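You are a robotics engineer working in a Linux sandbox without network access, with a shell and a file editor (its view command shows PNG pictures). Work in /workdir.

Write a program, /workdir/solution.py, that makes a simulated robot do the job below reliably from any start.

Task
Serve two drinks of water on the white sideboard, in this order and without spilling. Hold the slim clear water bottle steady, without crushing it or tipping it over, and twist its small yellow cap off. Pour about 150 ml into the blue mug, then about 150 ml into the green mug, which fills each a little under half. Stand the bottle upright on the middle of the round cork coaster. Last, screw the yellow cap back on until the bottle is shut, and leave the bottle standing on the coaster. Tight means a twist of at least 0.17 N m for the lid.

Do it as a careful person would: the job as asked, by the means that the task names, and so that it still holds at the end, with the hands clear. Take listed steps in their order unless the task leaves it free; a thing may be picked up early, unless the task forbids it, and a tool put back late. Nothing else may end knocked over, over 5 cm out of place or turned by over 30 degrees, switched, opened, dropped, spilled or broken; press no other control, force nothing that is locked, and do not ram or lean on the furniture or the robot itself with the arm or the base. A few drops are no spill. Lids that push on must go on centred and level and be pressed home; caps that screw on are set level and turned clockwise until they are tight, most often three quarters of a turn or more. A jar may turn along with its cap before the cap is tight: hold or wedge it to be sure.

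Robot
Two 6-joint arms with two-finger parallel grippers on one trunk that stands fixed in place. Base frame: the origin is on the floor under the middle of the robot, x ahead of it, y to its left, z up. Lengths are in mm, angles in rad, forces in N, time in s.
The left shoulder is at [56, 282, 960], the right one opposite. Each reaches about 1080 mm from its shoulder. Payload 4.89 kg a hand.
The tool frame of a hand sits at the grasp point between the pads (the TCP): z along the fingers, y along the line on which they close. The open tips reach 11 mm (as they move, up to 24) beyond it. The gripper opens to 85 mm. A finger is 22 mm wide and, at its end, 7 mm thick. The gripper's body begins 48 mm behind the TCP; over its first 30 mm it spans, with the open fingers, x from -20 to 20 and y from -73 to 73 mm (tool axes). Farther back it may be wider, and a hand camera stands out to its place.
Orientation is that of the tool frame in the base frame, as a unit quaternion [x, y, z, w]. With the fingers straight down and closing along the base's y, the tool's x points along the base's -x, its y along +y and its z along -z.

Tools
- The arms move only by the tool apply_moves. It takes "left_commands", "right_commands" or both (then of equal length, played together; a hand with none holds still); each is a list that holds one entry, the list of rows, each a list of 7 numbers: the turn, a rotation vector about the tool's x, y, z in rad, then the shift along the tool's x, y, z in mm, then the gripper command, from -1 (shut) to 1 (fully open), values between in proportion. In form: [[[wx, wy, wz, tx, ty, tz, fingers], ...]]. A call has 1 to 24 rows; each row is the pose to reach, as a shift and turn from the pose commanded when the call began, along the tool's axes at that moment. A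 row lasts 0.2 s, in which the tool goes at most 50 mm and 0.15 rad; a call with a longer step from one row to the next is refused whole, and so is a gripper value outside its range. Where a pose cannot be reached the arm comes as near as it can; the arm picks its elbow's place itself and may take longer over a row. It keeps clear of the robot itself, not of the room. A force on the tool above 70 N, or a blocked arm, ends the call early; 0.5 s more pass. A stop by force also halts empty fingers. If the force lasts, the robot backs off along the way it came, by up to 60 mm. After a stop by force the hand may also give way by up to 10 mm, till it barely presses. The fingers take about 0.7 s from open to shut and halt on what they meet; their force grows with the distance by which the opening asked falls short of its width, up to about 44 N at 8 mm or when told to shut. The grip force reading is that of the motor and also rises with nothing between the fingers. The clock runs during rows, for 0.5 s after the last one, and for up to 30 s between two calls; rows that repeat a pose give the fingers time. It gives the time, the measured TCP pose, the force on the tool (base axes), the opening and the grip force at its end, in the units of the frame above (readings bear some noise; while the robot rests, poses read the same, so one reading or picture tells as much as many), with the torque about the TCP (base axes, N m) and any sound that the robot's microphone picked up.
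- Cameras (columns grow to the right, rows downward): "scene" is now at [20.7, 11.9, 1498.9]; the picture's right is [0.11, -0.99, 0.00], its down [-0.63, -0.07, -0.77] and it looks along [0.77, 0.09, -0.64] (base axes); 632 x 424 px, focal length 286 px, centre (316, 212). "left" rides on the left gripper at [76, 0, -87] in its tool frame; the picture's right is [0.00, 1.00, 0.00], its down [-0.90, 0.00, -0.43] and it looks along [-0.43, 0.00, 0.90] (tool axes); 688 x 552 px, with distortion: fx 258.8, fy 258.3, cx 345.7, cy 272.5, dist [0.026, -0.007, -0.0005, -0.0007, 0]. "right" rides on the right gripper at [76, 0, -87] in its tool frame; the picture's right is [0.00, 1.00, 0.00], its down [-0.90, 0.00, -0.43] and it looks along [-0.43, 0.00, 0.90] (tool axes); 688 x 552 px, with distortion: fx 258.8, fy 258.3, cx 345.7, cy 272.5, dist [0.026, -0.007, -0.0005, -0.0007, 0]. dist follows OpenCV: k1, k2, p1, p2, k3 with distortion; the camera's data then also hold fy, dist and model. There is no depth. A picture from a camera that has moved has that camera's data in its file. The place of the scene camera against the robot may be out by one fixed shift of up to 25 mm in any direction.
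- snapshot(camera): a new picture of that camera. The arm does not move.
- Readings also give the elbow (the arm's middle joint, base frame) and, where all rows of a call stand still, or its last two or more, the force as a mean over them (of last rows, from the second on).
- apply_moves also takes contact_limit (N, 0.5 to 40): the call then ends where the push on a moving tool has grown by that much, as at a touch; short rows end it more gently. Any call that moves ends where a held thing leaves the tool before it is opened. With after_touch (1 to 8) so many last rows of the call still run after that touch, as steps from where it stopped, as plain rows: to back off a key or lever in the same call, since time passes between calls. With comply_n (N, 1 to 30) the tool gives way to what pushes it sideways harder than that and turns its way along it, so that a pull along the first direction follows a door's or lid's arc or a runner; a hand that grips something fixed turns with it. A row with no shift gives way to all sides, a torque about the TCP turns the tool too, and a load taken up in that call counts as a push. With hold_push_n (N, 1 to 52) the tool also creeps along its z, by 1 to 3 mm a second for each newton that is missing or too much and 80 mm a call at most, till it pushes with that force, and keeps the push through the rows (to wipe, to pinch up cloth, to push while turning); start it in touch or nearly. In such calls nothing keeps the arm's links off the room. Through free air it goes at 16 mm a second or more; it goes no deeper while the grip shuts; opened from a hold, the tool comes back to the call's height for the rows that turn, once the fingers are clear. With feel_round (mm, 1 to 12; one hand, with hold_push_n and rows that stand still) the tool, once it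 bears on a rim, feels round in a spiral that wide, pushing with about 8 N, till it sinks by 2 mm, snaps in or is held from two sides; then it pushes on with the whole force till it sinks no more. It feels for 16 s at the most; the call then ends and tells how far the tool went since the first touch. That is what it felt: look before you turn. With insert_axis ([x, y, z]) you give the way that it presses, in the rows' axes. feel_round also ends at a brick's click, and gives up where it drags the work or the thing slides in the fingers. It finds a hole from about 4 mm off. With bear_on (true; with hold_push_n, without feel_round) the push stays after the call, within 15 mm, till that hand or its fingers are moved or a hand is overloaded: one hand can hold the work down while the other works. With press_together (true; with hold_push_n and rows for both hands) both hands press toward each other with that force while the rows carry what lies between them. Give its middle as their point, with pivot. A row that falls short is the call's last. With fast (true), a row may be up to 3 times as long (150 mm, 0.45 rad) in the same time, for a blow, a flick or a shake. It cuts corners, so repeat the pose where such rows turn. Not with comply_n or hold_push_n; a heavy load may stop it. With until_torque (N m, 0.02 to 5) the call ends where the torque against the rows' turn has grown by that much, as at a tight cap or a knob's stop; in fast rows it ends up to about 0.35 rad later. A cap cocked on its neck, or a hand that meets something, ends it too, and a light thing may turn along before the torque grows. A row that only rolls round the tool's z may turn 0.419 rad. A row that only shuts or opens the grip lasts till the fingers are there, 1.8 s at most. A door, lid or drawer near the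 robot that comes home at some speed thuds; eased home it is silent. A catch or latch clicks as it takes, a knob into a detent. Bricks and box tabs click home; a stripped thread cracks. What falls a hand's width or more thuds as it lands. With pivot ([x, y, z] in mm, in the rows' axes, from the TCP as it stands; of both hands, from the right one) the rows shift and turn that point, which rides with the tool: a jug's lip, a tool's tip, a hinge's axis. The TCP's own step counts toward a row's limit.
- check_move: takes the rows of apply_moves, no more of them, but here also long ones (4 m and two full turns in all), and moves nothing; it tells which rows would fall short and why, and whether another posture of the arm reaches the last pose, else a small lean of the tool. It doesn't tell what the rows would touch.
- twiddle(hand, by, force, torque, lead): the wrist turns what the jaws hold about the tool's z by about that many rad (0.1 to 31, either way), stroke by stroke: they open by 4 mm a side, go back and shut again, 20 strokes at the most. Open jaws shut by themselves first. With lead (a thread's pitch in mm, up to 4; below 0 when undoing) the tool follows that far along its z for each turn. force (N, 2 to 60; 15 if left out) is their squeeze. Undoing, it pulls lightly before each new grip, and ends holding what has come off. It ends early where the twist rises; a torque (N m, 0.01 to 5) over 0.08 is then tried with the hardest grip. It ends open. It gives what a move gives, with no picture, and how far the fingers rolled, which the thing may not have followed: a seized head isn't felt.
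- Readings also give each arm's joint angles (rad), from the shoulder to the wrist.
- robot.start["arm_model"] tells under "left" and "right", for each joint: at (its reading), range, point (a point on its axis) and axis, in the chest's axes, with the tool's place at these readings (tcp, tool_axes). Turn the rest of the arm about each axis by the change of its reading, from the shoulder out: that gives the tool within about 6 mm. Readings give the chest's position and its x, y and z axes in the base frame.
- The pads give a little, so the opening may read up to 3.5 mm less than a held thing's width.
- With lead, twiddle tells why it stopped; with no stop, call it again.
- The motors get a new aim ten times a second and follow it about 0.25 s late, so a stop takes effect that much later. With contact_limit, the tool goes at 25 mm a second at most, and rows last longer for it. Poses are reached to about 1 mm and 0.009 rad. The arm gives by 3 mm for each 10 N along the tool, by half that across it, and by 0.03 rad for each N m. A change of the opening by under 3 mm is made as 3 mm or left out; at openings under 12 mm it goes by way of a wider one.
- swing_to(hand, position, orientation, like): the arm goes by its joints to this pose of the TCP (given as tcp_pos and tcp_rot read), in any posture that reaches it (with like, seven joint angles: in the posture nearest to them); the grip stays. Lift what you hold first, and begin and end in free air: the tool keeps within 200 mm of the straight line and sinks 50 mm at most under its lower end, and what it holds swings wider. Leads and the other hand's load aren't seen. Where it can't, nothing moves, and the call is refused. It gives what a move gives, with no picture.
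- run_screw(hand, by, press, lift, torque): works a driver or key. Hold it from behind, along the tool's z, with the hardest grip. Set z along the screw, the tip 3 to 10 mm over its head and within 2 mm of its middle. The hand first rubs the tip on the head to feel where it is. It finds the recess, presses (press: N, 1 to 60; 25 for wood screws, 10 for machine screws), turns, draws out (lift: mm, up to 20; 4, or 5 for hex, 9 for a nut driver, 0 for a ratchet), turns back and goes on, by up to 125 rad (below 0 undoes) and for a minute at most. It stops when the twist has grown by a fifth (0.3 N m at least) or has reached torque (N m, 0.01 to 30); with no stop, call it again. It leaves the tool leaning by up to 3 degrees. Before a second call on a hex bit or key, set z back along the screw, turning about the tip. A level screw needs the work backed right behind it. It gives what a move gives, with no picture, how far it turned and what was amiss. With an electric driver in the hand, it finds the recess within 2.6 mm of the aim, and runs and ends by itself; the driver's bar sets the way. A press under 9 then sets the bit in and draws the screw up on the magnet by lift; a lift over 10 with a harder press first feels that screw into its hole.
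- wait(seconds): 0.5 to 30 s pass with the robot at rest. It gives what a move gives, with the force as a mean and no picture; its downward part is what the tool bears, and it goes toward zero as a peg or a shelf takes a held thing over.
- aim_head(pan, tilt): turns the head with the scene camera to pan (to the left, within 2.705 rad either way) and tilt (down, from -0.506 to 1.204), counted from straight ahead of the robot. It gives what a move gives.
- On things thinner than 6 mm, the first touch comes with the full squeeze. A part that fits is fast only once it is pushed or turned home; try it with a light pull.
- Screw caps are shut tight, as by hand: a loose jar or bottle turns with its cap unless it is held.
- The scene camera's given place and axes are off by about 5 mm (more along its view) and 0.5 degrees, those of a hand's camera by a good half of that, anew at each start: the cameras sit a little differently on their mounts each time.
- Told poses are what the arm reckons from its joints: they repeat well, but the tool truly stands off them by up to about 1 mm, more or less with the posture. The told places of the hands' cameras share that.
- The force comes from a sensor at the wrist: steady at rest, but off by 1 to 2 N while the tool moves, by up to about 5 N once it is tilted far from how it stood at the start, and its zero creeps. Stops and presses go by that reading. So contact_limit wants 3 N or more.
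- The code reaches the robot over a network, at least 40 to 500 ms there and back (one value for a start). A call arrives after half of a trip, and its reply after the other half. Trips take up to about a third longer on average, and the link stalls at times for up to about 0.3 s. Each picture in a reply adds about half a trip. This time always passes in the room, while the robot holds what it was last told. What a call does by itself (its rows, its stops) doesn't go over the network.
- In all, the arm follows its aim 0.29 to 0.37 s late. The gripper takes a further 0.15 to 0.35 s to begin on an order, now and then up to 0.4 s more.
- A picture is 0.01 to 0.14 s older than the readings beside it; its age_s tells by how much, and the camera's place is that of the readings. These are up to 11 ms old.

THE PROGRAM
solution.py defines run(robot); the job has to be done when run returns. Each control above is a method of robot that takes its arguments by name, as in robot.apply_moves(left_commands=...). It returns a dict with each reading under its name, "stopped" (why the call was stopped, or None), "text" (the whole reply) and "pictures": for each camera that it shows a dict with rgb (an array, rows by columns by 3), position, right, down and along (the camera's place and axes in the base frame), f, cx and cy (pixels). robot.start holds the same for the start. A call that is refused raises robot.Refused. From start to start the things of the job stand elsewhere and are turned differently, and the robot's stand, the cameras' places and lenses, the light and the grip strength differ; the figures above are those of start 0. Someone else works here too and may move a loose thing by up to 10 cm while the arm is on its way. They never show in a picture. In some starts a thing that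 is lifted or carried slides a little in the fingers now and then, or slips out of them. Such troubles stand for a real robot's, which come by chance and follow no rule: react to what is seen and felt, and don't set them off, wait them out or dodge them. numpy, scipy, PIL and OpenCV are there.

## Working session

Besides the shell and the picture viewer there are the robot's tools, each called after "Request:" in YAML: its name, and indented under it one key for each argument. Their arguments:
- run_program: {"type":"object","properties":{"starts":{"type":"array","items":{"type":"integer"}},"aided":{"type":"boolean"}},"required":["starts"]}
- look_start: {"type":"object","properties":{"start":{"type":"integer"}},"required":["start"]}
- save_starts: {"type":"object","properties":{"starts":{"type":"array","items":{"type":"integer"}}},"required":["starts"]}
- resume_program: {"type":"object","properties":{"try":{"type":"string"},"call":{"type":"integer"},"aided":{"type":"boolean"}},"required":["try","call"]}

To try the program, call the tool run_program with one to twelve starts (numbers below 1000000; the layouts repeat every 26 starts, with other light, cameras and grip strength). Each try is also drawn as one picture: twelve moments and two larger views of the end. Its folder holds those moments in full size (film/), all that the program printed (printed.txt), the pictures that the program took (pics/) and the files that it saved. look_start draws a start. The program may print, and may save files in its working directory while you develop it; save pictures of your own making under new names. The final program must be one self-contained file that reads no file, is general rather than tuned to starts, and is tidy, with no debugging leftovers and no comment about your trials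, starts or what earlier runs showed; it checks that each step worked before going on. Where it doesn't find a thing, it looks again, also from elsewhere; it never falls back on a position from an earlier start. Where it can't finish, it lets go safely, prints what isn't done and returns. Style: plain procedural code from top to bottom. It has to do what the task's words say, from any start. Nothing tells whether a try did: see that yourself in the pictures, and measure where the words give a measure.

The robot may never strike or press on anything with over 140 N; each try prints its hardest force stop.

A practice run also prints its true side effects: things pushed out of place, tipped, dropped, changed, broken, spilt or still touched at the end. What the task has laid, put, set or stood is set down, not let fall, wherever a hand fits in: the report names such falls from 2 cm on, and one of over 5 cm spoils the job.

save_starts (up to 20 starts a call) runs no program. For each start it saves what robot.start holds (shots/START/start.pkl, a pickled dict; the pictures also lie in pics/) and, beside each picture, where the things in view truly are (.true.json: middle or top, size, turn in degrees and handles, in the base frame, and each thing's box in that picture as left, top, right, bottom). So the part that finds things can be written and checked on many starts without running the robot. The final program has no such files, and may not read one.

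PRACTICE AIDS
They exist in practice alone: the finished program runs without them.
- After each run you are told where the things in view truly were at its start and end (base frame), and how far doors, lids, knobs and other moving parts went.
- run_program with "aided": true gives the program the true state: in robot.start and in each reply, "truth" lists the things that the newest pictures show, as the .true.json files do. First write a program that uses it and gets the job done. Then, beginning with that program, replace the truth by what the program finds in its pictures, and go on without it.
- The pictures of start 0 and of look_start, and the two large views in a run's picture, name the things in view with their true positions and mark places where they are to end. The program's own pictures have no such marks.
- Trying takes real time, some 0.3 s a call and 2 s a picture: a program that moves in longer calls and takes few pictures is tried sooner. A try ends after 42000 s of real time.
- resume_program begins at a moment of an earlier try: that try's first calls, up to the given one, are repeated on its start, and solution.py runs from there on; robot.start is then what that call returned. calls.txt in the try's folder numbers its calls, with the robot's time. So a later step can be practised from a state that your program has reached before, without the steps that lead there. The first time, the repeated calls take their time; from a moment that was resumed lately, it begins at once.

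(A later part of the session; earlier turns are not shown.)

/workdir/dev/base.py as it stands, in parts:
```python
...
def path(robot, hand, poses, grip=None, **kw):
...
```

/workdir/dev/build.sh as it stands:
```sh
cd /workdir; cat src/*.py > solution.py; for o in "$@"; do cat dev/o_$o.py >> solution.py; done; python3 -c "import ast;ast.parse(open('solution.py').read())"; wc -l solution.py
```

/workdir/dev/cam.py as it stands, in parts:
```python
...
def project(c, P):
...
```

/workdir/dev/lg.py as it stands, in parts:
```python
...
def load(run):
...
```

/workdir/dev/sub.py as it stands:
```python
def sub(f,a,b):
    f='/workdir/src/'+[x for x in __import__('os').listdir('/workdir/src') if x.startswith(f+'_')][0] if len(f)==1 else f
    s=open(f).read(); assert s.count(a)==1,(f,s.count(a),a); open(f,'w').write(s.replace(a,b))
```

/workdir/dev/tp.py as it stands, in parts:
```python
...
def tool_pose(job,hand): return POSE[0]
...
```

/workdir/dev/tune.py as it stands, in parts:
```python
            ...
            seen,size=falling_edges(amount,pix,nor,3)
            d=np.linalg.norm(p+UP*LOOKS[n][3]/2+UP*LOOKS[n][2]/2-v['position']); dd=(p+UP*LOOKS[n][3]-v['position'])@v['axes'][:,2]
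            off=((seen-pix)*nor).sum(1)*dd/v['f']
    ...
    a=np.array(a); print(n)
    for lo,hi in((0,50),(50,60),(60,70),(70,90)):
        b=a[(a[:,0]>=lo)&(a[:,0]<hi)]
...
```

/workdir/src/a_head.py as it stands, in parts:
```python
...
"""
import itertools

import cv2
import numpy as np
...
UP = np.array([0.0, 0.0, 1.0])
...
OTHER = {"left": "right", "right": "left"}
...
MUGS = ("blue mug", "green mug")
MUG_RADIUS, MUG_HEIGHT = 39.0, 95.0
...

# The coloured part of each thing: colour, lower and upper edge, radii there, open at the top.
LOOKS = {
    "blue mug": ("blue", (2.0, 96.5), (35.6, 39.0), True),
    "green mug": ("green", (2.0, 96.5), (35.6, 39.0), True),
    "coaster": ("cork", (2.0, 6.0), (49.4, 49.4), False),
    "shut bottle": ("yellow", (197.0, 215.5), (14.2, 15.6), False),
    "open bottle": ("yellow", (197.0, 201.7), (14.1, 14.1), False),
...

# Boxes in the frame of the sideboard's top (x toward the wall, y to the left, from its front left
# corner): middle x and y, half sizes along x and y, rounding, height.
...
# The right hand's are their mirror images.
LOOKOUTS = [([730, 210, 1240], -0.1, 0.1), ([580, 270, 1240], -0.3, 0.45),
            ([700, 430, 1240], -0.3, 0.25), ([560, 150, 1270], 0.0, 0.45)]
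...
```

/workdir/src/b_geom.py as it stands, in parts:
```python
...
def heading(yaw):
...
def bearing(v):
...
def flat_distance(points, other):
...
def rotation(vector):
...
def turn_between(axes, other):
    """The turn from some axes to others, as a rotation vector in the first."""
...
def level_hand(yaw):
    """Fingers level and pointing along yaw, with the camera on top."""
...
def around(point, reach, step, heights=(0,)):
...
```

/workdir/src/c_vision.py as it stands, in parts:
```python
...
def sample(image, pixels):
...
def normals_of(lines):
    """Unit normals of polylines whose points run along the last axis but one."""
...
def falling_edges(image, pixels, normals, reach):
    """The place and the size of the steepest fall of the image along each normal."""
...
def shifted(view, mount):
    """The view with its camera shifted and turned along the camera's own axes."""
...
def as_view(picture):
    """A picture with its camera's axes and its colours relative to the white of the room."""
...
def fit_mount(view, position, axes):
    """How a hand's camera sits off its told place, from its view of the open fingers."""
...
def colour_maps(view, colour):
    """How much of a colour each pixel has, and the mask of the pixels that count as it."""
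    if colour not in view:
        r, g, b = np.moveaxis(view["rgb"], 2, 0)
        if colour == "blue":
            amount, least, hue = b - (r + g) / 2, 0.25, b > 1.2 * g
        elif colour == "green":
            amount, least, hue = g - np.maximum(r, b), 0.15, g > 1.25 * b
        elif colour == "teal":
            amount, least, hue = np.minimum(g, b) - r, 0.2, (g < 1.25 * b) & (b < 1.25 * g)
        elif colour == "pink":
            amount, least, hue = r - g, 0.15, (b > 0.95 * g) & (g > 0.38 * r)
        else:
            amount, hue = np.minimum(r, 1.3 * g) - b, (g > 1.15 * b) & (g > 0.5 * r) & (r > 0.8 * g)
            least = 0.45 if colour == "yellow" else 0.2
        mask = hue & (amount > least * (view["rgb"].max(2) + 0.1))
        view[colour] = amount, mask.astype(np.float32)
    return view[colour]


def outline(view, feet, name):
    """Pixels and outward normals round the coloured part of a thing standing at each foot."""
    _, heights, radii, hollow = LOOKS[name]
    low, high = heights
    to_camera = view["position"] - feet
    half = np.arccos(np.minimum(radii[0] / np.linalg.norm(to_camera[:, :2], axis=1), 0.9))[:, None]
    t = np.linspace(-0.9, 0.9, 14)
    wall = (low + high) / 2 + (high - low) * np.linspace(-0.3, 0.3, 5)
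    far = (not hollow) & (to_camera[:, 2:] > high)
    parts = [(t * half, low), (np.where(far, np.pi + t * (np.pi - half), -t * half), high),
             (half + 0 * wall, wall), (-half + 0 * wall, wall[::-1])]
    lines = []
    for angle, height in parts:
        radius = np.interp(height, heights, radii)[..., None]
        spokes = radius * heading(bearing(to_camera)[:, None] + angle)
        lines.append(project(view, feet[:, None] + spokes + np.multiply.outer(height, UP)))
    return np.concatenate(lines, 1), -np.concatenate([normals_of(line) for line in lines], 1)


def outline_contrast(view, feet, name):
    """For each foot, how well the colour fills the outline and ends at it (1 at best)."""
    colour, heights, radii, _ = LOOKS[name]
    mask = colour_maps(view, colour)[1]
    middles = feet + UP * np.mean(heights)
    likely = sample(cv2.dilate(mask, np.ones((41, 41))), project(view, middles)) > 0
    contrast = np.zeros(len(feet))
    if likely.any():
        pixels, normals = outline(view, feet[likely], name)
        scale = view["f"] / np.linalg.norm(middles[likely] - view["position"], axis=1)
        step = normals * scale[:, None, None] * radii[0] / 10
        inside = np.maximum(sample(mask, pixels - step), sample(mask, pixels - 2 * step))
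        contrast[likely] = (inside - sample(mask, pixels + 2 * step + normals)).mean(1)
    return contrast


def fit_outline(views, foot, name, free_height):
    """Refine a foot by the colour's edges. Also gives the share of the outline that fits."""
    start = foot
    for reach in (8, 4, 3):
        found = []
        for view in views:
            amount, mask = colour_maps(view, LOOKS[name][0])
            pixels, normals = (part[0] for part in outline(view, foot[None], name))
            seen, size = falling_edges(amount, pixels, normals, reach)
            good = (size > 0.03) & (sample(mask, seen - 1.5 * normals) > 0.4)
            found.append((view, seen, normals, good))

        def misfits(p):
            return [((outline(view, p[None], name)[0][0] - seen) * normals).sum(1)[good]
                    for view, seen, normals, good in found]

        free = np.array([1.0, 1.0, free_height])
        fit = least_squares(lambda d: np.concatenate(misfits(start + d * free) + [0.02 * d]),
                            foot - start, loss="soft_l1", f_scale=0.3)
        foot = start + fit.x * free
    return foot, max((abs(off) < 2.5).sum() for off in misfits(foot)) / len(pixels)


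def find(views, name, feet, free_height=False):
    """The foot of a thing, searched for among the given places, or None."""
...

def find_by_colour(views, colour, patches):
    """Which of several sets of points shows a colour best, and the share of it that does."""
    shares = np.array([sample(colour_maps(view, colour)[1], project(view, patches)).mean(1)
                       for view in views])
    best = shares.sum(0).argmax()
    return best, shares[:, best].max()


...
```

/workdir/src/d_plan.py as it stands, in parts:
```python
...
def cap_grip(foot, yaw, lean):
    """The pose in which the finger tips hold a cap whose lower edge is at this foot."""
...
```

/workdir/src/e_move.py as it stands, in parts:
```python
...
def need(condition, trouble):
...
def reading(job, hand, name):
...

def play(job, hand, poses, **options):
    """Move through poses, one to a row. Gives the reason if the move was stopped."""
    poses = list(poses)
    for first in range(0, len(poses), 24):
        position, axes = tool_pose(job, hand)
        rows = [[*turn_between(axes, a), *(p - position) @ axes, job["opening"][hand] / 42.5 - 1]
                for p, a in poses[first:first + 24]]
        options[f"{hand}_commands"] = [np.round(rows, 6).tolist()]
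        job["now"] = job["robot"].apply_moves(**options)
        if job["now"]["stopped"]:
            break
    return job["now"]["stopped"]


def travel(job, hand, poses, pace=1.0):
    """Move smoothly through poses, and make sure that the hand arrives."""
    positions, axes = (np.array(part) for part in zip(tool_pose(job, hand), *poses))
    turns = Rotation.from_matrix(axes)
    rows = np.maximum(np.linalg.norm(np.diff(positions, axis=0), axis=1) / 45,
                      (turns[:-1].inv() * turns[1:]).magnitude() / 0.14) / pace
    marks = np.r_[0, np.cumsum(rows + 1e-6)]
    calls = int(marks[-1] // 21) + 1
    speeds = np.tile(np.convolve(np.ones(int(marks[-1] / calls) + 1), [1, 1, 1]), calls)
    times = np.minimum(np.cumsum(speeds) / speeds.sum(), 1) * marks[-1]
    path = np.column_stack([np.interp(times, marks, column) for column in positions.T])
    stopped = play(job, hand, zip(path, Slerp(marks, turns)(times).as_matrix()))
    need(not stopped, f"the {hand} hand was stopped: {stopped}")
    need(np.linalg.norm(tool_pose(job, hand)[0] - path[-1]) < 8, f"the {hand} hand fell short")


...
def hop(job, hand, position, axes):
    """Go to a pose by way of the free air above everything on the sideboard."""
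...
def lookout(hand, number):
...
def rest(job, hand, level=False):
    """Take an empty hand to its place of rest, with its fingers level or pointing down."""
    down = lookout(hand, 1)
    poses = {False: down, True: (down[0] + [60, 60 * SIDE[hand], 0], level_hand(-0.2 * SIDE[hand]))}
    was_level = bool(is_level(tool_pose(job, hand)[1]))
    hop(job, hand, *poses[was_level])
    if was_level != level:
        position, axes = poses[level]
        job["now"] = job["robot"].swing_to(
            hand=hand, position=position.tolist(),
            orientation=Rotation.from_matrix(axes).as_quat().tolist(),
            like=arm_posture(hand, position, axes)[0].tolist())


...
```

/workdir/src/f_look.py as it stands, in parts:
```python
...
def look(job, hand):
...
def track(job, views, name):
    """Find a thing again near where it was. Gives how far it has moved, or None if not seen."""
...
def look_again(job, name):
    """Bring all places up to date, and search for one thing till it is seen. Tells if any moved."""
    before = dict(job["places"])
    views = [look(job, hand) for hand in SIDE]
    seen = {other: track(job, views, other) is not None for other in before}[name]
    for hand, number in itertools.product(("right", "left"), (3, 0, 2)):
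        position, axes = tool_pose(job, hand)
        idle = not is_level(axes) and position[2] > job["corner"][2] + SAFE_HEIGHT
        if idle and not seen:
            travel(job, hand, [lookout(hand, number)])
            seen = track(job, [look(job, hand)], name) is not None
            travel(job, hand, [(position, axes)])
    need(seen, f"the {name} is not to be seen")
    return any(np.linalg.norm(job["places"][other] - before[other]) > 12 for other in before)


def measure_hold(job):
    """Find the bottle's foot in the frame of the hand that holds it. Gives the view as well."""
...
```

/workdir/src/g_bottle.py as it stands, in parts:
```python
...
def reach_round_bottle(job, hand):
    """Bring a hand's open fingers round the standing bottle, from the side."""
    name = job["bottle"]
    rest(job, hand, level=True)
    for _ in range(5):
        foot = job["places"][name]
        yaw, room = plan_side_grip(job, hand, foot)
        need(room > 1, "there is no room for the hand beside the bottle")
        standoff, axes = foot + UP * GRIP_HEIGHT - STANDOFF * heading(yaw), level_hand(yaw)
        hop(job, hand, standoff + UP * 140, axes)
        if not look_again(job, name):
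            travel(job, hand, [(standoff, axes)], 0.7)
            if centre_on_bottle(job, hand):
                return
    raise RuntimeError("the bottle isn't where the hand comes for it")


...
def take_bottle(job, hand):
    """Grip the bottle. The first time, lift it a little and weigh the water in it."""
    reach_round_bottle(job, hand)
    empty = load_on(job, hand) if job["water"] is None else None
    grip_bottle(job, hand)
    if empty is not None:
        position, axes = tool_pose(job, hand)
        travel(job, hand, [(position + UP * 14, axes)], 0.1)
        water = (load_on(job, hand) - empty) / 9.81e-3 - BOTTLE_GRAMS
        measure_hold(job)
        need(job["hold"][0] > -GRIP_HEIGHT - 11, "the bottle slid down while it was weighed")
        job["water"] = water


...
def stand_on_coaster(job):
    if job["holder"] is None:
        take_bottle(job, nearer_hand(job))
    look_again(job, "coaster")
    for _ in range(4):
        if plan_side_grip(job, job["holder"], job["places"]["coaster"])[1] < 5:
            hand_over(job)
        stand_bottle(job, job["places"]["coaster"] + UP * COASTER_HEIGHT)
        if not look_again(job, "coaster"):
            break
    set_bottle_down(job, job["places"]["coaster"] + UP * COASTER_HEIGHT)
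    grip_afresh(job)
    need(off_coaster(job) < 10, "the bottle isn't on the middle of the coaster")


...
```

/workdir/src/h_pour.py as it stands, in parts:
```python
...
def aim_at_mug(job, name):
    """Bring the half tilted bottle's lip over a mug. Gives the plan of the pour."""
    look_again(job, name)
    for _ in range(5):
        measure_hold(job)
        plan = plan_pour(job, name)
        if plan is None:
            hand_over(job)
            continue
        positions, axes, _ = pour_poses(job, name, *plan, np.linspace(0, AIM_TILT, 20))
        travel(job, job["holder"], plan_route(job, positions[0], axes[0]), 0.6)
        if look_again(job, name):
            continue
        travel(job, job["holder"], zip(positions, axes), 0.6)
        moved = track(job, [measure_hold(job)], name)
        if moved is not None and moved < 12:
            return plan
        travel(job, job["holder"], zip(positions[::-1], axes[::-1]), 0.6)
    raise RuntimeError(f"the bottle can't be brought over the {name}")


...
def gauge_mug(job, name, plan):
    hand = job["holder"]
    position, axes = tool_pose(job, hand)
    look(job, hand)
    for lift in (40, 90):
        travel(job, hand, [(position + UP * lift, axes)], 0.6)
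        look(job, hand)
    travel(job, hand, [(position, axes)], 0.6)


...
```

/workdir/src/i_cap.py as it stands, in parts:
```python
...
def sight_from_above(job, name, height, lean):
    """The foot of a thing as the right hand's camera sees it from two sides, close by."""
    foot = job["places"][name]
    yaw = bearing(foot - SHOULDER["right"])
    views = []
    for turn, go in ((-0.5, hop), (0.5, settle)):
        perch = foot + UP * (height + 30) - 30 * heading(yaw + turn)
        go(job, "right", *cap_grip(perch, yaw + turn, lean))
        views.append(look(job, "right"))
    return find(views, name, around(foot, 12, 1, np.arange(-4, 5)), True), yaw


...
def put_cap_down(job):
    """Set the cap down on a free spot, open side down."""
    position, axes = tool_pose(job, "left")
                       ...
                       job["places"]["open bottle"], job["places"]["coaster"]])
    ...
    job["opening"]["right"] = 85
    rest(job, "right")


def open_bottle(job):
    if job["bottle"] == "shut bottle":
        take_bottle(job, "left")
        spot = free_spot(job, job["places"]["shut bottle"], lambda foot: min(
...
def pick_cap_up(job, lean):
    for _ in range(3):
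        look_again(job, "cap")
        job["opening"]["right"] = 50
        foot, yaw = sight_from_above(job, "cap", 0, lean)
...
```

View /tmp/m.png

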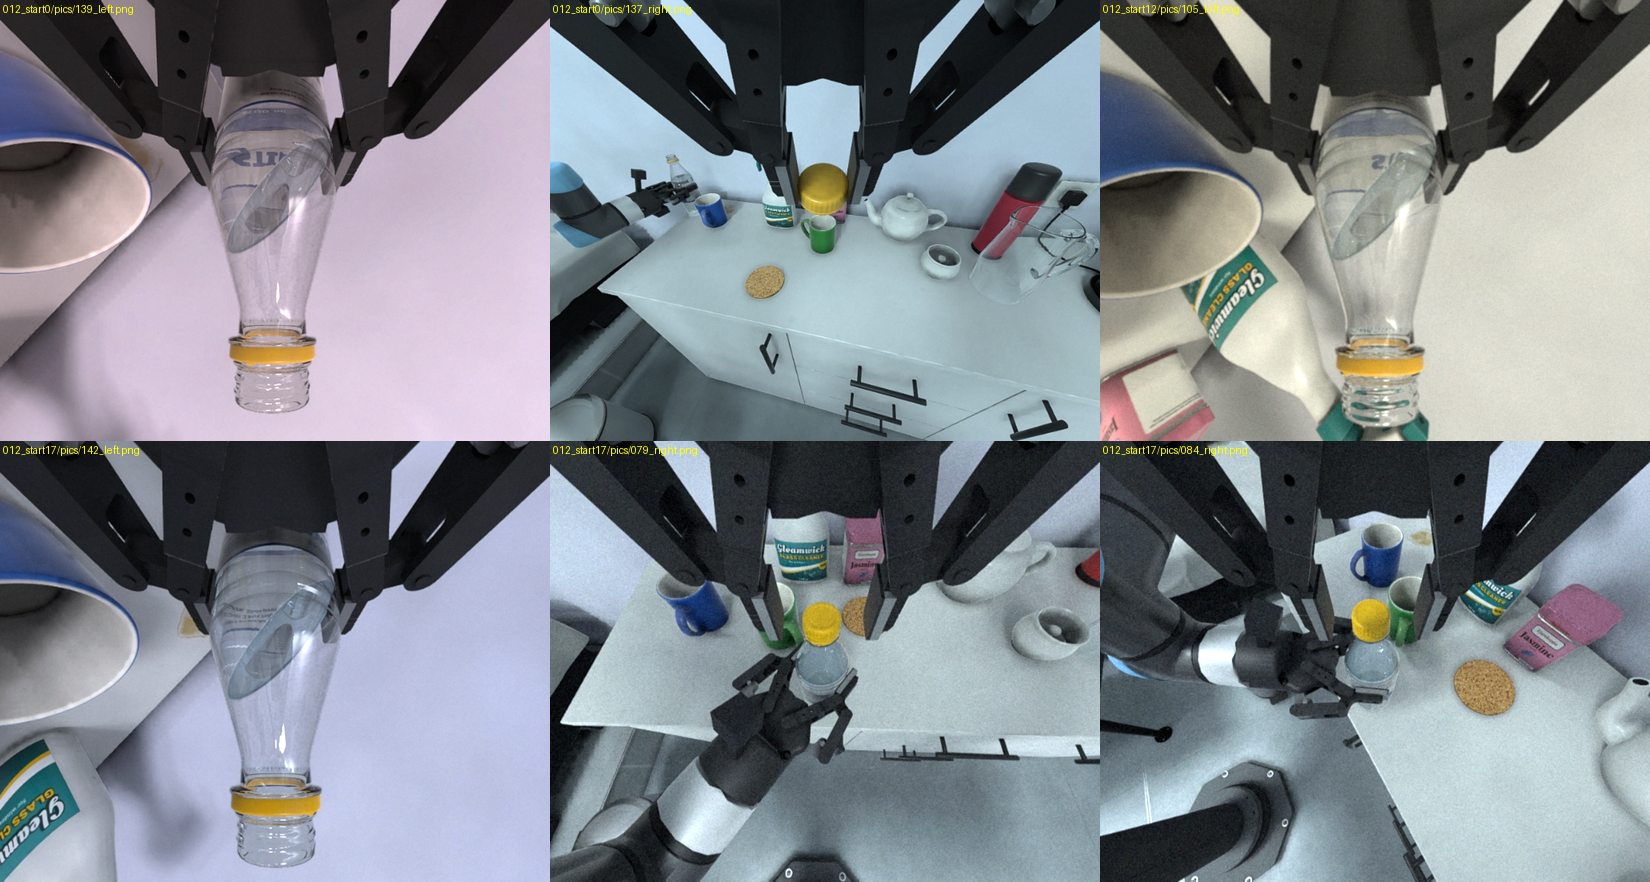

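```bash
cd /workdir && cat > dev/rv.py <<'E'
import glob,pickle,time,json,sys,os
sys.path.insert(0,'/workdir/dev')
from lg import load,line
import cam
from PIL import Image
exec(''.join(open(f).read() for f in sorted(glob.glob('/workdir/src/*.py'))))
np.set_printoptions(precision=1,suppress=True,linewidth=200)
def snaps(run):
    S=[e for e in load(run) if e.get('call')=='snapshot']
    fs=[f for f in sorted(glob.glob(f'/workdir/runs/{run}/pics/*.png')) if not os.path.basename(f).startswith('000')]
    last=None; L=load(run)
    for e in L:
        if 'call' in e and e['call']!='snapshot': last=e['r']
        elif 'call' in e: e['now']=last
    S=[e for e in L if e.get('call')=='snapshot']
    assert len(S)==len(fs),(len(S),len(fs))
    M=L[[i for i,e in enumerate(L) if 'job' in e][-1]]['job']['mounts']
    for e,f in zip(S,fs): e['file']=f; e['hand']=e['args']['camera']; e['mount']=M[e['hand']]
    return S
def view_of(e,raw=False):
    v=as_view(cam.load(e['file']))
    return v if raw or e['mount'] is None else shifted(v,np.array(e['mount']))
def pose_of(e): return tool_pose(e,e['hand'])
def upright_of(e):
    v=view_of(e); p,A=pose_of(e); R=level_hand(0.)@A.T
    return dict(v,position=R@(v['position']-p),axes=R@v['axes'])
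E
cat > /tmp/a.py <<'E'
import sys; sys.path.insert(0,'dev')
from rv import *
for s in (0,3,12,17):
    S=snaps(f'012_start{s}'); M=pickle.load(open(f'dev/mounts/mounts_{s}.pkl','rb'))
    print(s,'z',S[-1]['job']['corner'][2],S[0]['r']['truth'][1]['foot_top_z'][0],'water',S[-1]['job']['water'])
    for h in 'lr':
        print('  ',M['s1'+h],M['s2'+h],*[fit_mount(view_of(e,1),*pose_of(e)) for e in S[:4] if e['hand'][0]==h])
    print([(e['n'],e['where'][-3]) for e in load(f'012_start{s}') if 'left the tool' in str(e.get('r',{}).get('stopped'))])
e=snaps('012_start12')[-1]; u=upright_of(e); feet=around(-UP*112,24,2,np.arange(-40,20,1.5)); c=outline_contrast(u,feet,'open bottle'); print(c.max(),feet[c.argmax()],fit_outline([u],feet[c.argmax()],'open bottle',True))
ims=[]
for e in (e,snaps('012_start0')[-1],[x for x in snaps('012_start0') if x['n']==80][0]):
    u=upright_of(e); a,m=colour_maps(u,'yellow'); c=outline_contrast(u,feet,'open bottle'); f,sh=fit_outline([u],feet[c.argmax()],'open bottle',True); print(c.max(),f,sh)
    x,y=project(u,f+UP*199).astype(int); sl=np.s_[y-35:y+35,x-70:x+70]
    im=cv2.resize(np.clip(np.vstack([u['rgb'][sl],np.dstack([a[sl]*1.5]*2+[m[sl]])])*200,0,255).astype('uint8'),None,fx=3,fy=3)
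    for p in outline(u,f[None],'open bottle')[0][0]: cv2.circle(im,(int((p[0]-x+70)*3),int((p[1]-y+35)*3)),1,(255,0,0),-1)
    ims.append(im)
Image.fromarray(np.hstack(ims)).save('/tmp/m.png')
E
python3 /tmp/a.py
```

```text
0 z 827.059 822.0 water 404.8335032279987
   [-0.9 -1.2 -0.5  0.5  0.  -0.3] [-1.1 -1.3 -1.   0.1  0.  -0.4] [-0.9 -1.1 -0.8  0.2 -0.1 -0.2] [-1.1 -1.1 -0.4  0.4 -0.  -0.2]
   [-0.1  3.5 -0.2 -0.1 -0.3  0.1] [ 0.8  3.8 -0.9  0.2 -0.3  0.4] [ 0.4  3.9 -0.2 -0.2 -0.   0.5] [ 0.4  3.7  0.2 -0.3 -0.2  0.4]
[]
3 z 812.5976 812.0 water 399.0570846075433
   [ 1.5  0.7 -2.8 -0.4 -0.2  0.4] [ 1.6  0.9 -2.7  0.1 -0.4  0.3] [ 1.6  0.7 -3.3 -0.  -0.3  0.4] [ 1.4  0.7 -2.9 -0.  -0.4  0.4]
   [-1.3  5.1  1.2  0.2 -0.1 -0. ] [-1.1  4.6  1.7  0.1 -0.3 -0.2] [-1.2  4.8  1.6  0.3 -0.2 -0.1] [-1.1  4.5  1.6 -0.1 -0.2 -0.1]
[(62, 'grip_bottle'), (64, 'hop')]
12 z 824.2262 826.0 water 400.2463472646958
   [ 1.   6.7 -2.4  0.2  0.2  0.2] [ 1.   6.2 -2.8 -0.1  0.4  0.1] [ 1.2  6.6 -2.2  0.   0.2  0.3] [ 1.5  6.3 -1.9 -0.1  0.1  0.2]
   [ 2.3  0.8  1.5 -0.4  0.3  0.1] [ 2.   0.1  1.9 -0.3  0.2  0.2] [ 2.   0.8  1.3 -0.3  0.3  0.1] [ 2.   0.6  1.7 -0.6  0.4  0.1]
[]
17 z 830.6436 828.0 water 401.4356099218485
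   [ 0.1  2.  -1.4 -0.2 -0.   0. ] [ 0.2  2.3 -1.8 -0.1  0.1 -0. ] [ 0.2  2.4 -1.2 -0.1 -0.1  0.1] [ 0.   2.4 -1.4 -0.1  0.1  0. ]
   [0.8 1.8 0.7 0.3 0.  0.2] [ 0.4  2.2  0.4  0.1 -0.1  0.3] [ 0.9  1.7  0.4 -0.4  0.1  0.3] [ 0.8  1.3  0.4 -0.2 -0.   0.3]
[]
1.0 [   2.     0.  -111.5] (array([  -4.2,    0.9, -113. ]), np.float64(0.5))
1.0 [  -4.2    0.9 -113. ] 0.5
1.0 [  -0.4    0.6 -112.3] 0.7894736842105263
1.0 [  -2.3   -0.1 -112.4] 0.9210526315789473
```

View /tmp/m.png

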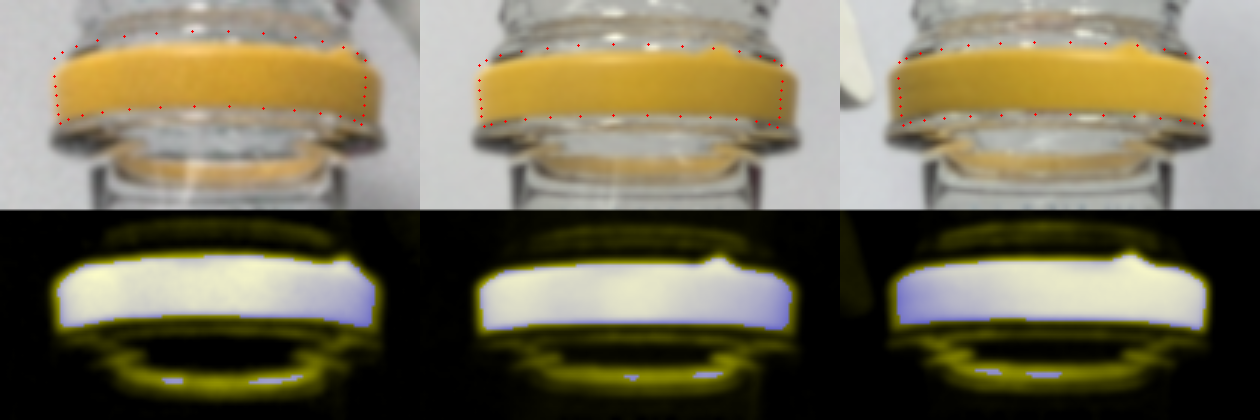

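```bash
cd /workdir && cat > dev/cal.py <<'E'
import sys; sys.path.insert(0,'dev')
from rv import *
acc={}; err={}
for run in sys.argv[1:]:
    for e in snaps(run):
        t=[x for x in e['r']['truth'] if 'water bottle' in x['name']]
        if not t or t[0]['tilt']>1: continue
        w=e['where'][-2]; n=e['job']['bottle']
        if w not in('measure_hold','centre_on_bottle','sight_from_above'): continue
        p=np.array(t[0]['centre'])-UP*106.5; p[2]=(p[2]+t[0]['foot_top_z'][0])/2
        if 'pick_cap_up' in e['where']:
            t=[x for x in e['r']['truth'] if x.get('size',[0])[0]==32]; n='cap'
            if not t: continue
            p=np.array(t[0]['centre'])-UP*6.6
        v=view_of(e); f=find([v],n,around(p,9,1.5,np.arange(-3,4)*(w!='sight_from_above')),w!='sight_from_above')
        key=(n,'top' if w=='sight_from_above' else 'near' if flat_distance(v['position'],p)<110 else 'far')
        if f is None: print('none',run,e['n'],key); continue
        d=heading(bearing(p-v['position'])); err.setdefault(key,{}).setdefault(run,[]).append([(f-p)@d,(f-p)@np.cross(UP,d),(f-p)[2]])
        q=f-d*((f-p)@d)*(key[1]!='top')
        if key[1]!='top': 
            m=f+UP*np.mean(LOOKS[n][1])-v['position']; q=f-m/(m@d)*((f-p)@d)
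        pix,nor=(a[0] for a in outline(v,q[None],n)); seen,size=falling_edges(colour_maps(v,'yellow')[0],pix,nor,6)
        acc.setdefault(key,[]).append(((seen-pix)*nor).sum(1)*((q+UP*LOOKS[n][1][1]-v['position'])@v['axes'][:,2])/v['f'])
for k,a in acc.items():
    m=np.median(a,0); print(k,len(a),'low',m[0:14:2],'high',m[14:28:2],'sides',m[28:]); print('    ',*[np.mean(x,0) for x in err[k].values()],'sd',np.mean([np.std(x,0) for x in err[k].values()],0))
E
python3 - <<'E'
import sys; sys.path.insert(0,'dev')
from sub import sub
sub('a','(197.0, 201.7), (14.1, 14.1)','(196.5, 200.2), (14.9, 14.9)')
sub('a','(197.0, 215.5), (14.2, 15.6)','(196.5, 215.5), (14.9, 15.6)')
E
python3 dev/cal.py 012_start{0,3,12,17}
```

```text
none 012_start12 50 ('shut bottle', 'near')
('shut bottle', 'far') 4 low [-0.3 -0.4 -0.5 -0.4 -0.4 -0.4 -0.2] high [-1.6 -1.  -0.6 -0.4 -0.4 -0.6 -1.1] sides [ 0.1  0.3  0.1 -0.  -0.2  0.2  0.4  0.5  0.7  0.5]
     [ 4.7 -0.1  1.9] [ 3.3 -1.2  1.4] [7.2 0.6 1.5] [ 5.9 -0.5  1.7] sd [0. 0. 0.]
('shut bottle', 'near') 31 low [-0.3 -0.4 -0.5 -0.4 -0.4 -0.4 -0.3] high [-1.2 -1.3 -1.  -0.7 -0.7 -1.1 -1.4] sides [-0.1  0.7  0.5  0.3  0.2  0.1  0.3  0.5  0.7 -0.2]
     [4.  0.2 2.4] [ 3.2 -0.7  1.8] [5.5 0.3 1.7] [ 4.1 -0.3  1.9] sd [0.6 0.5 0.1]
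('shut bottle', 'top') 6 low [ 0.  -0.2 -0.5 -0.8 -0.7 -0.5 -0.2] high [-0.6 -0.5 -0.3 -0.1 -0.3 -0.4 -0.7] sides [ 0.5  0.6  0.4  0.2 -0.  -0.2  0.   0.2  0.4  0.4]
     [1.1 0.3 0. ] [-0.2  0.2  0. ] [0.4 0.7 0. ] sd [0.2 0.3 0. ]
('open bottle', 'near') 11 low [ 1.5  0.   0.   0.   0.   0.  -0.1] high [ 0.4  0.5  0.5  0.4  0.3  0.3 -0.3] sides [ 0.8  0.8  0.8  0.8  0.8 -0.6 -0.6 -0.6 -0.6 -0.5]
     [-4.7  0.7  1.6] [-4.1  0.4  0.6] [-1.8 -0.2  1.2] sd [0.5 0.2 0.2]
```

```bash
cd /workdir && python3 - <<'E'
import sys,re; sys.path.insert(0,'dev')
from sub import sub
s=open('src/a_head.py').read()
a=s.index("# The coloured part"); b=s.index("# Boxes in the frame")
s=s[:a]+'''# The coloured part of each thing: its colour, then the heights and the radii of its lower edge,
# of the two ends of its straight side and of its upper edge.
LOOKS = {
    "blue mug": ("blue", (3.0, 22.0, 75.0, 95.0), (35.6, 36.4, 38.2, 39.0)),
    "green mug": ("green", (3.0, 22.0, 75.0, 95.0), (35.6, 36.4, 38.2, 39.0)),
    "coaster": ("cork", (1.0, 3.0, 5.0, 6.0), (49.6, 49.6, 49.6, 49.6)),
    "shut bottle": ("yellow", (197.5, 205.0, 211.0, 216.0), (15.0, 15.9, 15.9, 14.8)),
    "open bottle": ("yellow", (197.5, 198.0, 200.0, 201.3), (15.0, 15.0, 15.0, 14.8)),
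    "cap": ("yellow", (0.3, 2.0, 8.0, 12.7), (15.7, 15.9, 15.9, 14.8)),
}

'''+s[b:]
open('src/a_head.py','w').write(s)
sub('c','''    _, heights, radii, hollow = LOOKS[name]
    low, high = heights
''','''    _, heights, radii = LOOKS[name]
    low, wall, high = heights[0], np.linspace(*heights[1:3], 9), heights[3]
''')
sub('c','''    wall = (low + high) / 2 + (high - low) * np.linspace(-0.3, 0.3, 5)
    far = (not hollow) & (to''','''    far = (name not in MUGS) & (to''')
sub('c','t = np.linspace(-0.9, 0.9, 14)','t = np.linspace(-0.8, 0.8, 14)')
sub('c','colour, heights, radii, _ = LOOKS','colour, heights, radii = LOOKS')
sub('c','''        mask = hue & (amount > least * (view["rgb"].max(2) + 0.1))
        view[colour] = amount, mask.astype(np.float32)''','''        amount = amount / (view["rgb"].max(2) + 0.1)
        view[colour] = amount, (hue & (amount > least)).astype(np.float32)''')
E
sed -i 's/m\[28:\]/m[28::2]/' dev/cal.py; sed -i 's/m\[30:\]/m[30::2]/; s/LOOKS\[n\]\[3\]/LOOKS[n][1][3]/g; s/LOOKS\[n\]\[2\]/LOOKS[n][1][0]/g; s/((0,50),(50,60),(60,70),(70,90))/((0,50),(50,90))/' dev/tune.py
python3 dev/cal.py 012_start{0,3,12,17}; python3 dev/tune.py
```

```text
none 012_start12 78 ('open bottle', 'near')
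('shut bottle', 'far') 4 low [ 0.2  0.  -0.1 -0.1 -0.   0.   0.3] high [-0.5 -0.1  0.1  0.2  0.1  0.  -0.3] sides [-0.4 -0.4 -0.4 -0.4 -0.4 -0.6 -0.3 -0.3 -0.6]
     [1.7 0.4 0.9] [-1.  -1.1  0.2] [3.9 0.8 0.3] [ 3.1 -0.6  0.7] sd [0. 0. 0.]
('shut bottle', 'near') 32 low [-0.1 -0.1 -0.2 -0.1 -0.  -0.   0.1] high [-0.3 -0.2 -0.3  0.   0.  -0.2 -0.3] sides [-0.2 -0.2 -0.2 -0.3 -0.3 -0.3 -0.3 -0.2 -0.4]
     [ 1.1 -0.   1.1] [ 0.1 -0.7  0.4] [1.6 0.5 0.1] [ 1.2 -0.3  0.5] sd [0.3 0.4 0.1]
('shut bottle', 'top') 6 low [0.2 0.5 0.5 0.2 0.2 0.3 0.2] high [ 0.4  0.2  0.3  0.3  0.1  0.  -0. ] sides [ 0.1 -0.  -0.1 -0.1 -0.1 -0.2  0.   0.1  0.2]
     [1.3 0.6 0. ] [-0.   0.4  0. ] [0.4 0.8 0. ] sd [0.3 0.3 0. ]
('open bottle', 'near') 10 low [0.8 0.2 0.1 0.1 0.1 0.  0.1] high [ 0.4  0.6  0.5  0.4  0.3  0.4 -0.1] sides [ 0.6  0.6  0.5  0.6  0.6 -0.8 -0.8 -0.8 -0.8]
     [-5.5  1.   0.5] [-0.3 -0.4  0.4] sd [0.3 0.3 0.3]
shut bottle
  0 48 488 low [0.2 0.3 0.4 0.4 0.3 0.3 0.1] high [0.1 0.5 0.6 0.6 0.5 0.4 0.1] sides [-0.4 -0.4 -0.4 -0.4 -0.4 -0.1 -0.2 -0.2 -0.2]
  50 16 331 low [0.8 1.  0.9 1.  1.  0.9 0.7] high [ 0.3  0.   0.1 -0.1 -0.   0.2  0.2] sides [-0.  -0.2 -0.2 -0.3 -0.3 -0.1 -0.1 -0.  -0. ]
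blue mug
  0 60 655 low [-0.2 -0.4 -0.4 -0.5 -0.8 -1.2 -1. ] high [3.2 1.7 1.3 1.5 1.8 1.4 2.6] sides [-1.1 -0.8 -1.2 -1.2  0.1 -0.2 -0.4 -0.4 -0.5]
  50 31 520 low [0.1 0.3 0.3 0.2 0.2 0.6 0.4] high [2.8 2.  1.8 1.2 1.9 2.1 2.3] sides [ 0.1 -0.2 -0.1  0.8  2.1  0.9 -0.  -0.1  0.1]
green mug
  0 57 618 low [-0.4 -0.3 -1.  -0.9 -0.8 -1.  -1.6] high [3.6 2.  1.4 1.3 0.9 0.8 2.1] sides [-1.6 -1.5 -1.7 -1.9 -0.5 -0.2 -0.7 -0.8 -0.6]
  50 40 519 low [-0.2  0.  -0.4 -0.7 -0.6 -0.1 -0.1] high [2.9 1.9 1.3 1.1 1.1 1.9 2.6] sides [-0.6 -0.4 -0.4  0.3  1.2  0.7 -0.5 -0.5 -0.5]
coaster
  0 37 745 low [-0.5 -1.4 -1.4 -1.2 -1.1 -1.2 -1.2] high [-0.8 -0.7 -0.6 -0.6 -0.3 -0.5 -0.4] sides [-0.4 -0.4 -0.4 -0.4 -0.4  0.2  0.3  0.3  0.4]
  50 65 551 low [ 0.3 -0.  -0.3 -0.3 -0.5 -0.5 -0.4] high [-0.1 -0.2 -0.3 -0.1  0.   0.   0. ] sides [0.  0.  0.  0.  0.  0.5 0.5 0.5 0.5]
```

```bash
cd /workdir && python3 - <<'E'
import sys,re; sys.path.insert(0,'dev')
from sub import sub
sub('a','(197.5, 205.0, 211.0, 216.0), (15.0, 15.9, 15.9, 14.8)','(197.6, 205.0, 211.0, 216.2), (15.0, 15.7, 15.7, 14.7)')
sub('a','(197.5, 198.0, 200.0, 201.3), (15.0, 15.0, 15.0, 14.8)','(197.6, 198.5, 200.5, 201.9), (14.9, 14.9, 14.9, 14.6)')
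sub('a','(15.7, 15.9, 15.9, 14.8)','(15.7, 15.7, 15.7, 14.7)')
s=open('src/a_head.py').read().replace('(3.0, 22.0, 75.0, 95.0), (35.6, 36.4, 38.2, 39.0)','(3.0, 22.0, 68.0, 97.0), (35.4, 35.8, 37.2, 39.0)').replace('49.6','49.3'); open('src/a_head.py','w').write(s)
sub('c','''            good = (size > 0.03) & (sample(mask, seen - 1.5 * normals) > 0.4)
''','''            good = (size > 0.03) & (sample(mask, seen - 2.5 * normals) > 0.2)
''')
sub('c','''def find_by_colour(''','''def find_rim(view, name, foot):
    """The foot of a mug from the near edge of its rim, seen from close by, or None."""
    mask = colour_maps(view, LOOKS[name][0])[1]
    angles = bearing(view["position"] - foot) + np.linspace(-1.3, 1.3, 50)
    feet = around(foot, 12, 0.5)
    pixels = project(view, feet[:, None] + (MUG_RADIUS - 1.5) * heading(angles) + UP * MUG_HEIGHT)
    step = normals_of(pixels)
    contrast = (sample(mask, pixels + 2 * step) - sample(mask, pixels - 2 * step)).sum(1)
    return feet[contrast > 0.9 * contrast.max()].mean(0) if contrast.max() > 15 else None


def find_by_colour(''')
sub('h','''        moved = track(job, [measure_hold(job)], name)
        if moved is not None and moved < 12:
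            return plan
        travel(job, job["holder"], zip(positions[::-1], axes[::-1]), 0.6)
''','''        foot = find_rim(measure_hold(job), name, job["places"][name])
        if foot is not None:
            job["places"][name] = foot
            return plan
        travel(job, job["holder"], zip(positions[::-1], axes[::-1]), 0.6)
        look_again(job, name)
''')
sub('e','''    """Move through poses, one to a row. Gives the reason if the move was stopped."""
    poses = list(poses)
    for first in range(0, len(poses), 24):
        position, axes = tool_pose(job, hand)
        rows = [[*turn_between(axes, a), *(p - position) @ axes, job["opening"][hand] / 42.5 - 1]
                for p, a in poses[first:first + 24]]
        options[f"{hand}_commands"] = [np.round(rows, 6).tolist()]
        job["now"] = job["robot"].apply_moves(**options)
        if job["now"]["stopped"]:
            break
    return job["now"]["stopped"]
''','''    """Move through poses, one to a row. Gives the reason if the move was stopped.

    A stop for a lost load doesn't count while the fingers show that they still hold it.
    """
    poses = list(poses)
    for _ in range(40):
        position, axes = tool_pose(job, hand)
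        poses = steps_to(position, axes, *poses[0]) + poses[1:]
        rows = [[*turn_between(axes, a), *(p - position) @ axes, job["opening"][hand] / 42.5 - 1]
                for p, a in poses[:24]]
        options[f"{hand}_commands"] = [np.round(rows, 6).tolist()]
        job["now"] = job["robot"].apply_moves(**options)
        stopped = job["now"]["stopped"]
        alarm = re.search(r"row (\\d+) \\((\\w+) hand\\): the held thing left", stopped or "")
        if stopped and not (alarm and (is_holding(job, alarm[2]) or job["opening"][alarm[2]] > 60)):
            return stopped
        poses = poses[max(int(alarm[1]) - 1, 1) if alarm else 24:]
        if not poses:
            return None
    return stopped
''')
sub('e','''def play(''','''def is_holding(job, hand):
    return reading(job, hand, "finger_gap") > job["opening"][hand] + 1.2


def steps_to(position, axes, goal, goal_axes):
    """The fewest rows that lead from one pose to another."""
    turn = turn_between(axes, goal_axes)
    count = int(max(np.linalg.norm(goal - position) / 49, np.linalg.norm(turn) / 0.145)) + 1
    return [(position + (goal - position) * part, axes @ rotation(turn * part))
            for part in np.arange(1, count + 1) / count]


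def play(''')
sub('a','import itertools\n','import itertools\nimport re\n')
sub('e','''    for _ in range(3):
        travel(job, hand, [(position, axes)], 0.4)
        if np.linalg.norm(tool_pose(job, hand)[0] - position) < 0.4:''','''    for _ in range(4):
        travel(job, hand, [(position, axes)], 0.4)
        if np.linalg.norm(tool_pose(job, hand)[0] - position) < 0.7:''')
sub('i','''    for turn, go in ((-0.5, hop), (0.5, settle)):
        perch = foot + UP * (height + 30) - 30 * heading(yaw + turn)
        go(job, "right", *cap_grip(perch, yaw + turn, lean))
        views.append(look(job, "right"))
''','''    hop(job, "right", *first)
    views = [look(job, "right")]
    travel(job, "right", [second])
    views.append(look(job, "right"))
''')
sub('i','''    views = []
''','''    first, second = (cap_grip(foot + UP * (height + 30) - 30 * heading(way), way, lean)
                     for way in (yaw - 0.5, yaw + 0.5))
''')
sub('f','''    before = dict(job["places"])
''','''    before = {other: foot for other, foot in job["places"].items()
              if other != job["bottle"] or job["holder"] is None}
''')
sub('g','''    if empty is not None:
        position, axes''','''    if empty is not None:
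        rise = job["places"][job["bottle"]][2] - job["corner"][2]
        job["corner"] = job["corner"] + UP * rise
        for name in (*MUGS, "coaster"):
            job["places"][name] = job["places"][name] + UP * rise
        position, axes''')
sub('h','''    for lift in (40, 90):
        travel(job, hand, [(position + UP * lift, axes)], 0.6)
        look(job, hand)
    travel(job, hand, [(position, axes)], 0.6)
''','')
sub('a','''[([730, 210, 1240], -0.1, 0.1), ([580, 270, 1240], -0.3, 0.45),''','''[([580, 270, 1240], -0.3, 0.45), ([730, 210, 1240], -0.1, 0.1),''')
sub('e','lookout(hand, 1)','lookout(hand, 0)')
sub('f','(3, 0, 2)','(3, 1, 2)')
sub('g','''    name = job["bottle"]
    rest(job, hand, level=True)''','''    name = job["bottle"]
    rest(job, OTHER[hand])
    rest(job, hand, level=True)''')
sub('i','''        rest(job, "right")
        take_bottle(job, "left")''','''        take_bottle(job, "left")''')
sub('e','''    need(not stopped, f"the {hand} hand was stopped: {stopped}")''','''    need(not stopped, stopped)''')
E
python3 dev/cal.py 012_start{0,3,12,17}; cat > /tmp/a.py <<'E'
import sys; sys.path.insert(0,'dev')
from rv import *
for s in (0,12,17):
    e=snaps(f'012_start{s}')[-1]; t=e['r']['truth'][1]; p=np.r_[t['centre'][:2],t['foot_top_z'][0]]-19*heading(np.radians(t['yaw']))
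    print(find_rim(view_of(e),'blue mug',p)-p,find_rim(view_of(e),'blue mug',p+[25,0,0]),find_rim(view_of(e),'blue mug',p+[0,25,0]))
E
python3 /tmp/a.py; python3 dev/t2.py | tail -8; sh dev/build.sh dry log
```

```text
('shut bottle', 'far') 4 low [ 0.2 -0.  -0.2 -0.1 -0.1 -0.   0.2] high [-0.5 -0.2  0.   0.1  0.1 -0.  -0.3] sides [-0.2 -0.2 -0.2 -0.2 -0.2 -0.3 -0.  -0.1 -0.4]
     [0.7 0.4 0.7] [-2.  -1.1  0. ] [2.9 0.7 0.1] [ 2.3 -0.5  0.4] sd [0. 0. 0.]
('shut bottle', 'near') 32 low [-0.1 -0.2 -0.2 -0.1 -0.  -0.1  0.1] high [-0.4 -0.3 -0.3  0.  -0.  -0.2 -0.3] sides [ 0.  -0.  -0.  -0.1 -0.1 -0.1 -0.1  0.  -0.2]
     [ 0.9 -0.1  0.9] [-0.3 -0.7  0.2] [ 1.   0.5 -0.2] [ 0.6 -0.3  0.3] sd [0.3 0.4 0.1]
('shut bottle', 'top') 6 low [0.2 0.5 0.3 0.1 0.2 0.2 0.2] high [0.4 0.3 0.3 0.3 0.1 0.1 0.1] sides [ 0.2  0.1  0.1 -0.  -0.   0.1  0.3  0.4  0.5]
     [1.2 0.5 0. ] [-0.4  0.4  0. ] [0.3 0.8 0. ] sd [0.2 0.3 0. ]
('open bottle', 'near') 11 low [-0.1 -0.1 -0.2 -0.1 -0.1 -0.   0.1] high [-0.4  0.1 -0.2 -0.1 -0.2 -0.2  0.1] sides [ 0.   0.   0.   0.   0.   0.1  0.  -0.  -0. ]
     [ 1.1 -0.2  1. ] [-0.2 -0.2 -0.1] [-0.6 -0.4  0.1] sd [0.2 0.2 0.2]
[-2.4  3.1  0. ] None None
shut bottle [ 0.14 -0.09  0.31] [3.58 0.66 2.56] [13.41  1.18  9.88]
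shut bottle fixed [-0.25  0.09  0.45] [2.49 0.97 1.57] [9.49 2.69 4.54]
blue mug [-0.26 -0.03  0.69] [1.19 0.98 1.53] [2.51 2.48 3.88]
blue mug fixed [-0.09  0.05  0.45] [1.51 1.03 1.57] [3.27 2.67 4.54]
green mug [0.03 0.42 0.41] [1.06 1.27 1.25] [2.66 3.33 2.31]
green mug fixed [0.03 0.54 0.45] [1.04 1.24 1.57] [3.09 3.35 4.54]
coaster [0.06 0.08 0.45] [1.   0.72 1.57] [2.22 1.59 4.55]
coaster fixed [0.06 0.08 0.45] [1.   0.72 1.57] [2.22 1.59 4.54]
1188 solution.py
Traceback (most recent call last):
  File "/tmp/a.py", line 5, in <module>
    print(find_rim(view_of(e),'blue mug',p)-p,find_rim(view_of(e),'blue mug',p+[25,0,0]),find_rim(view_of(e),'blue mug',p+[0,25,0]))
          ~~~~~~~~~~~~~~~~~~~~~~~~~~~~~~~~~^~
TypeError: unsupported operand type(s) for -: 'NoneType' and 'float'
```

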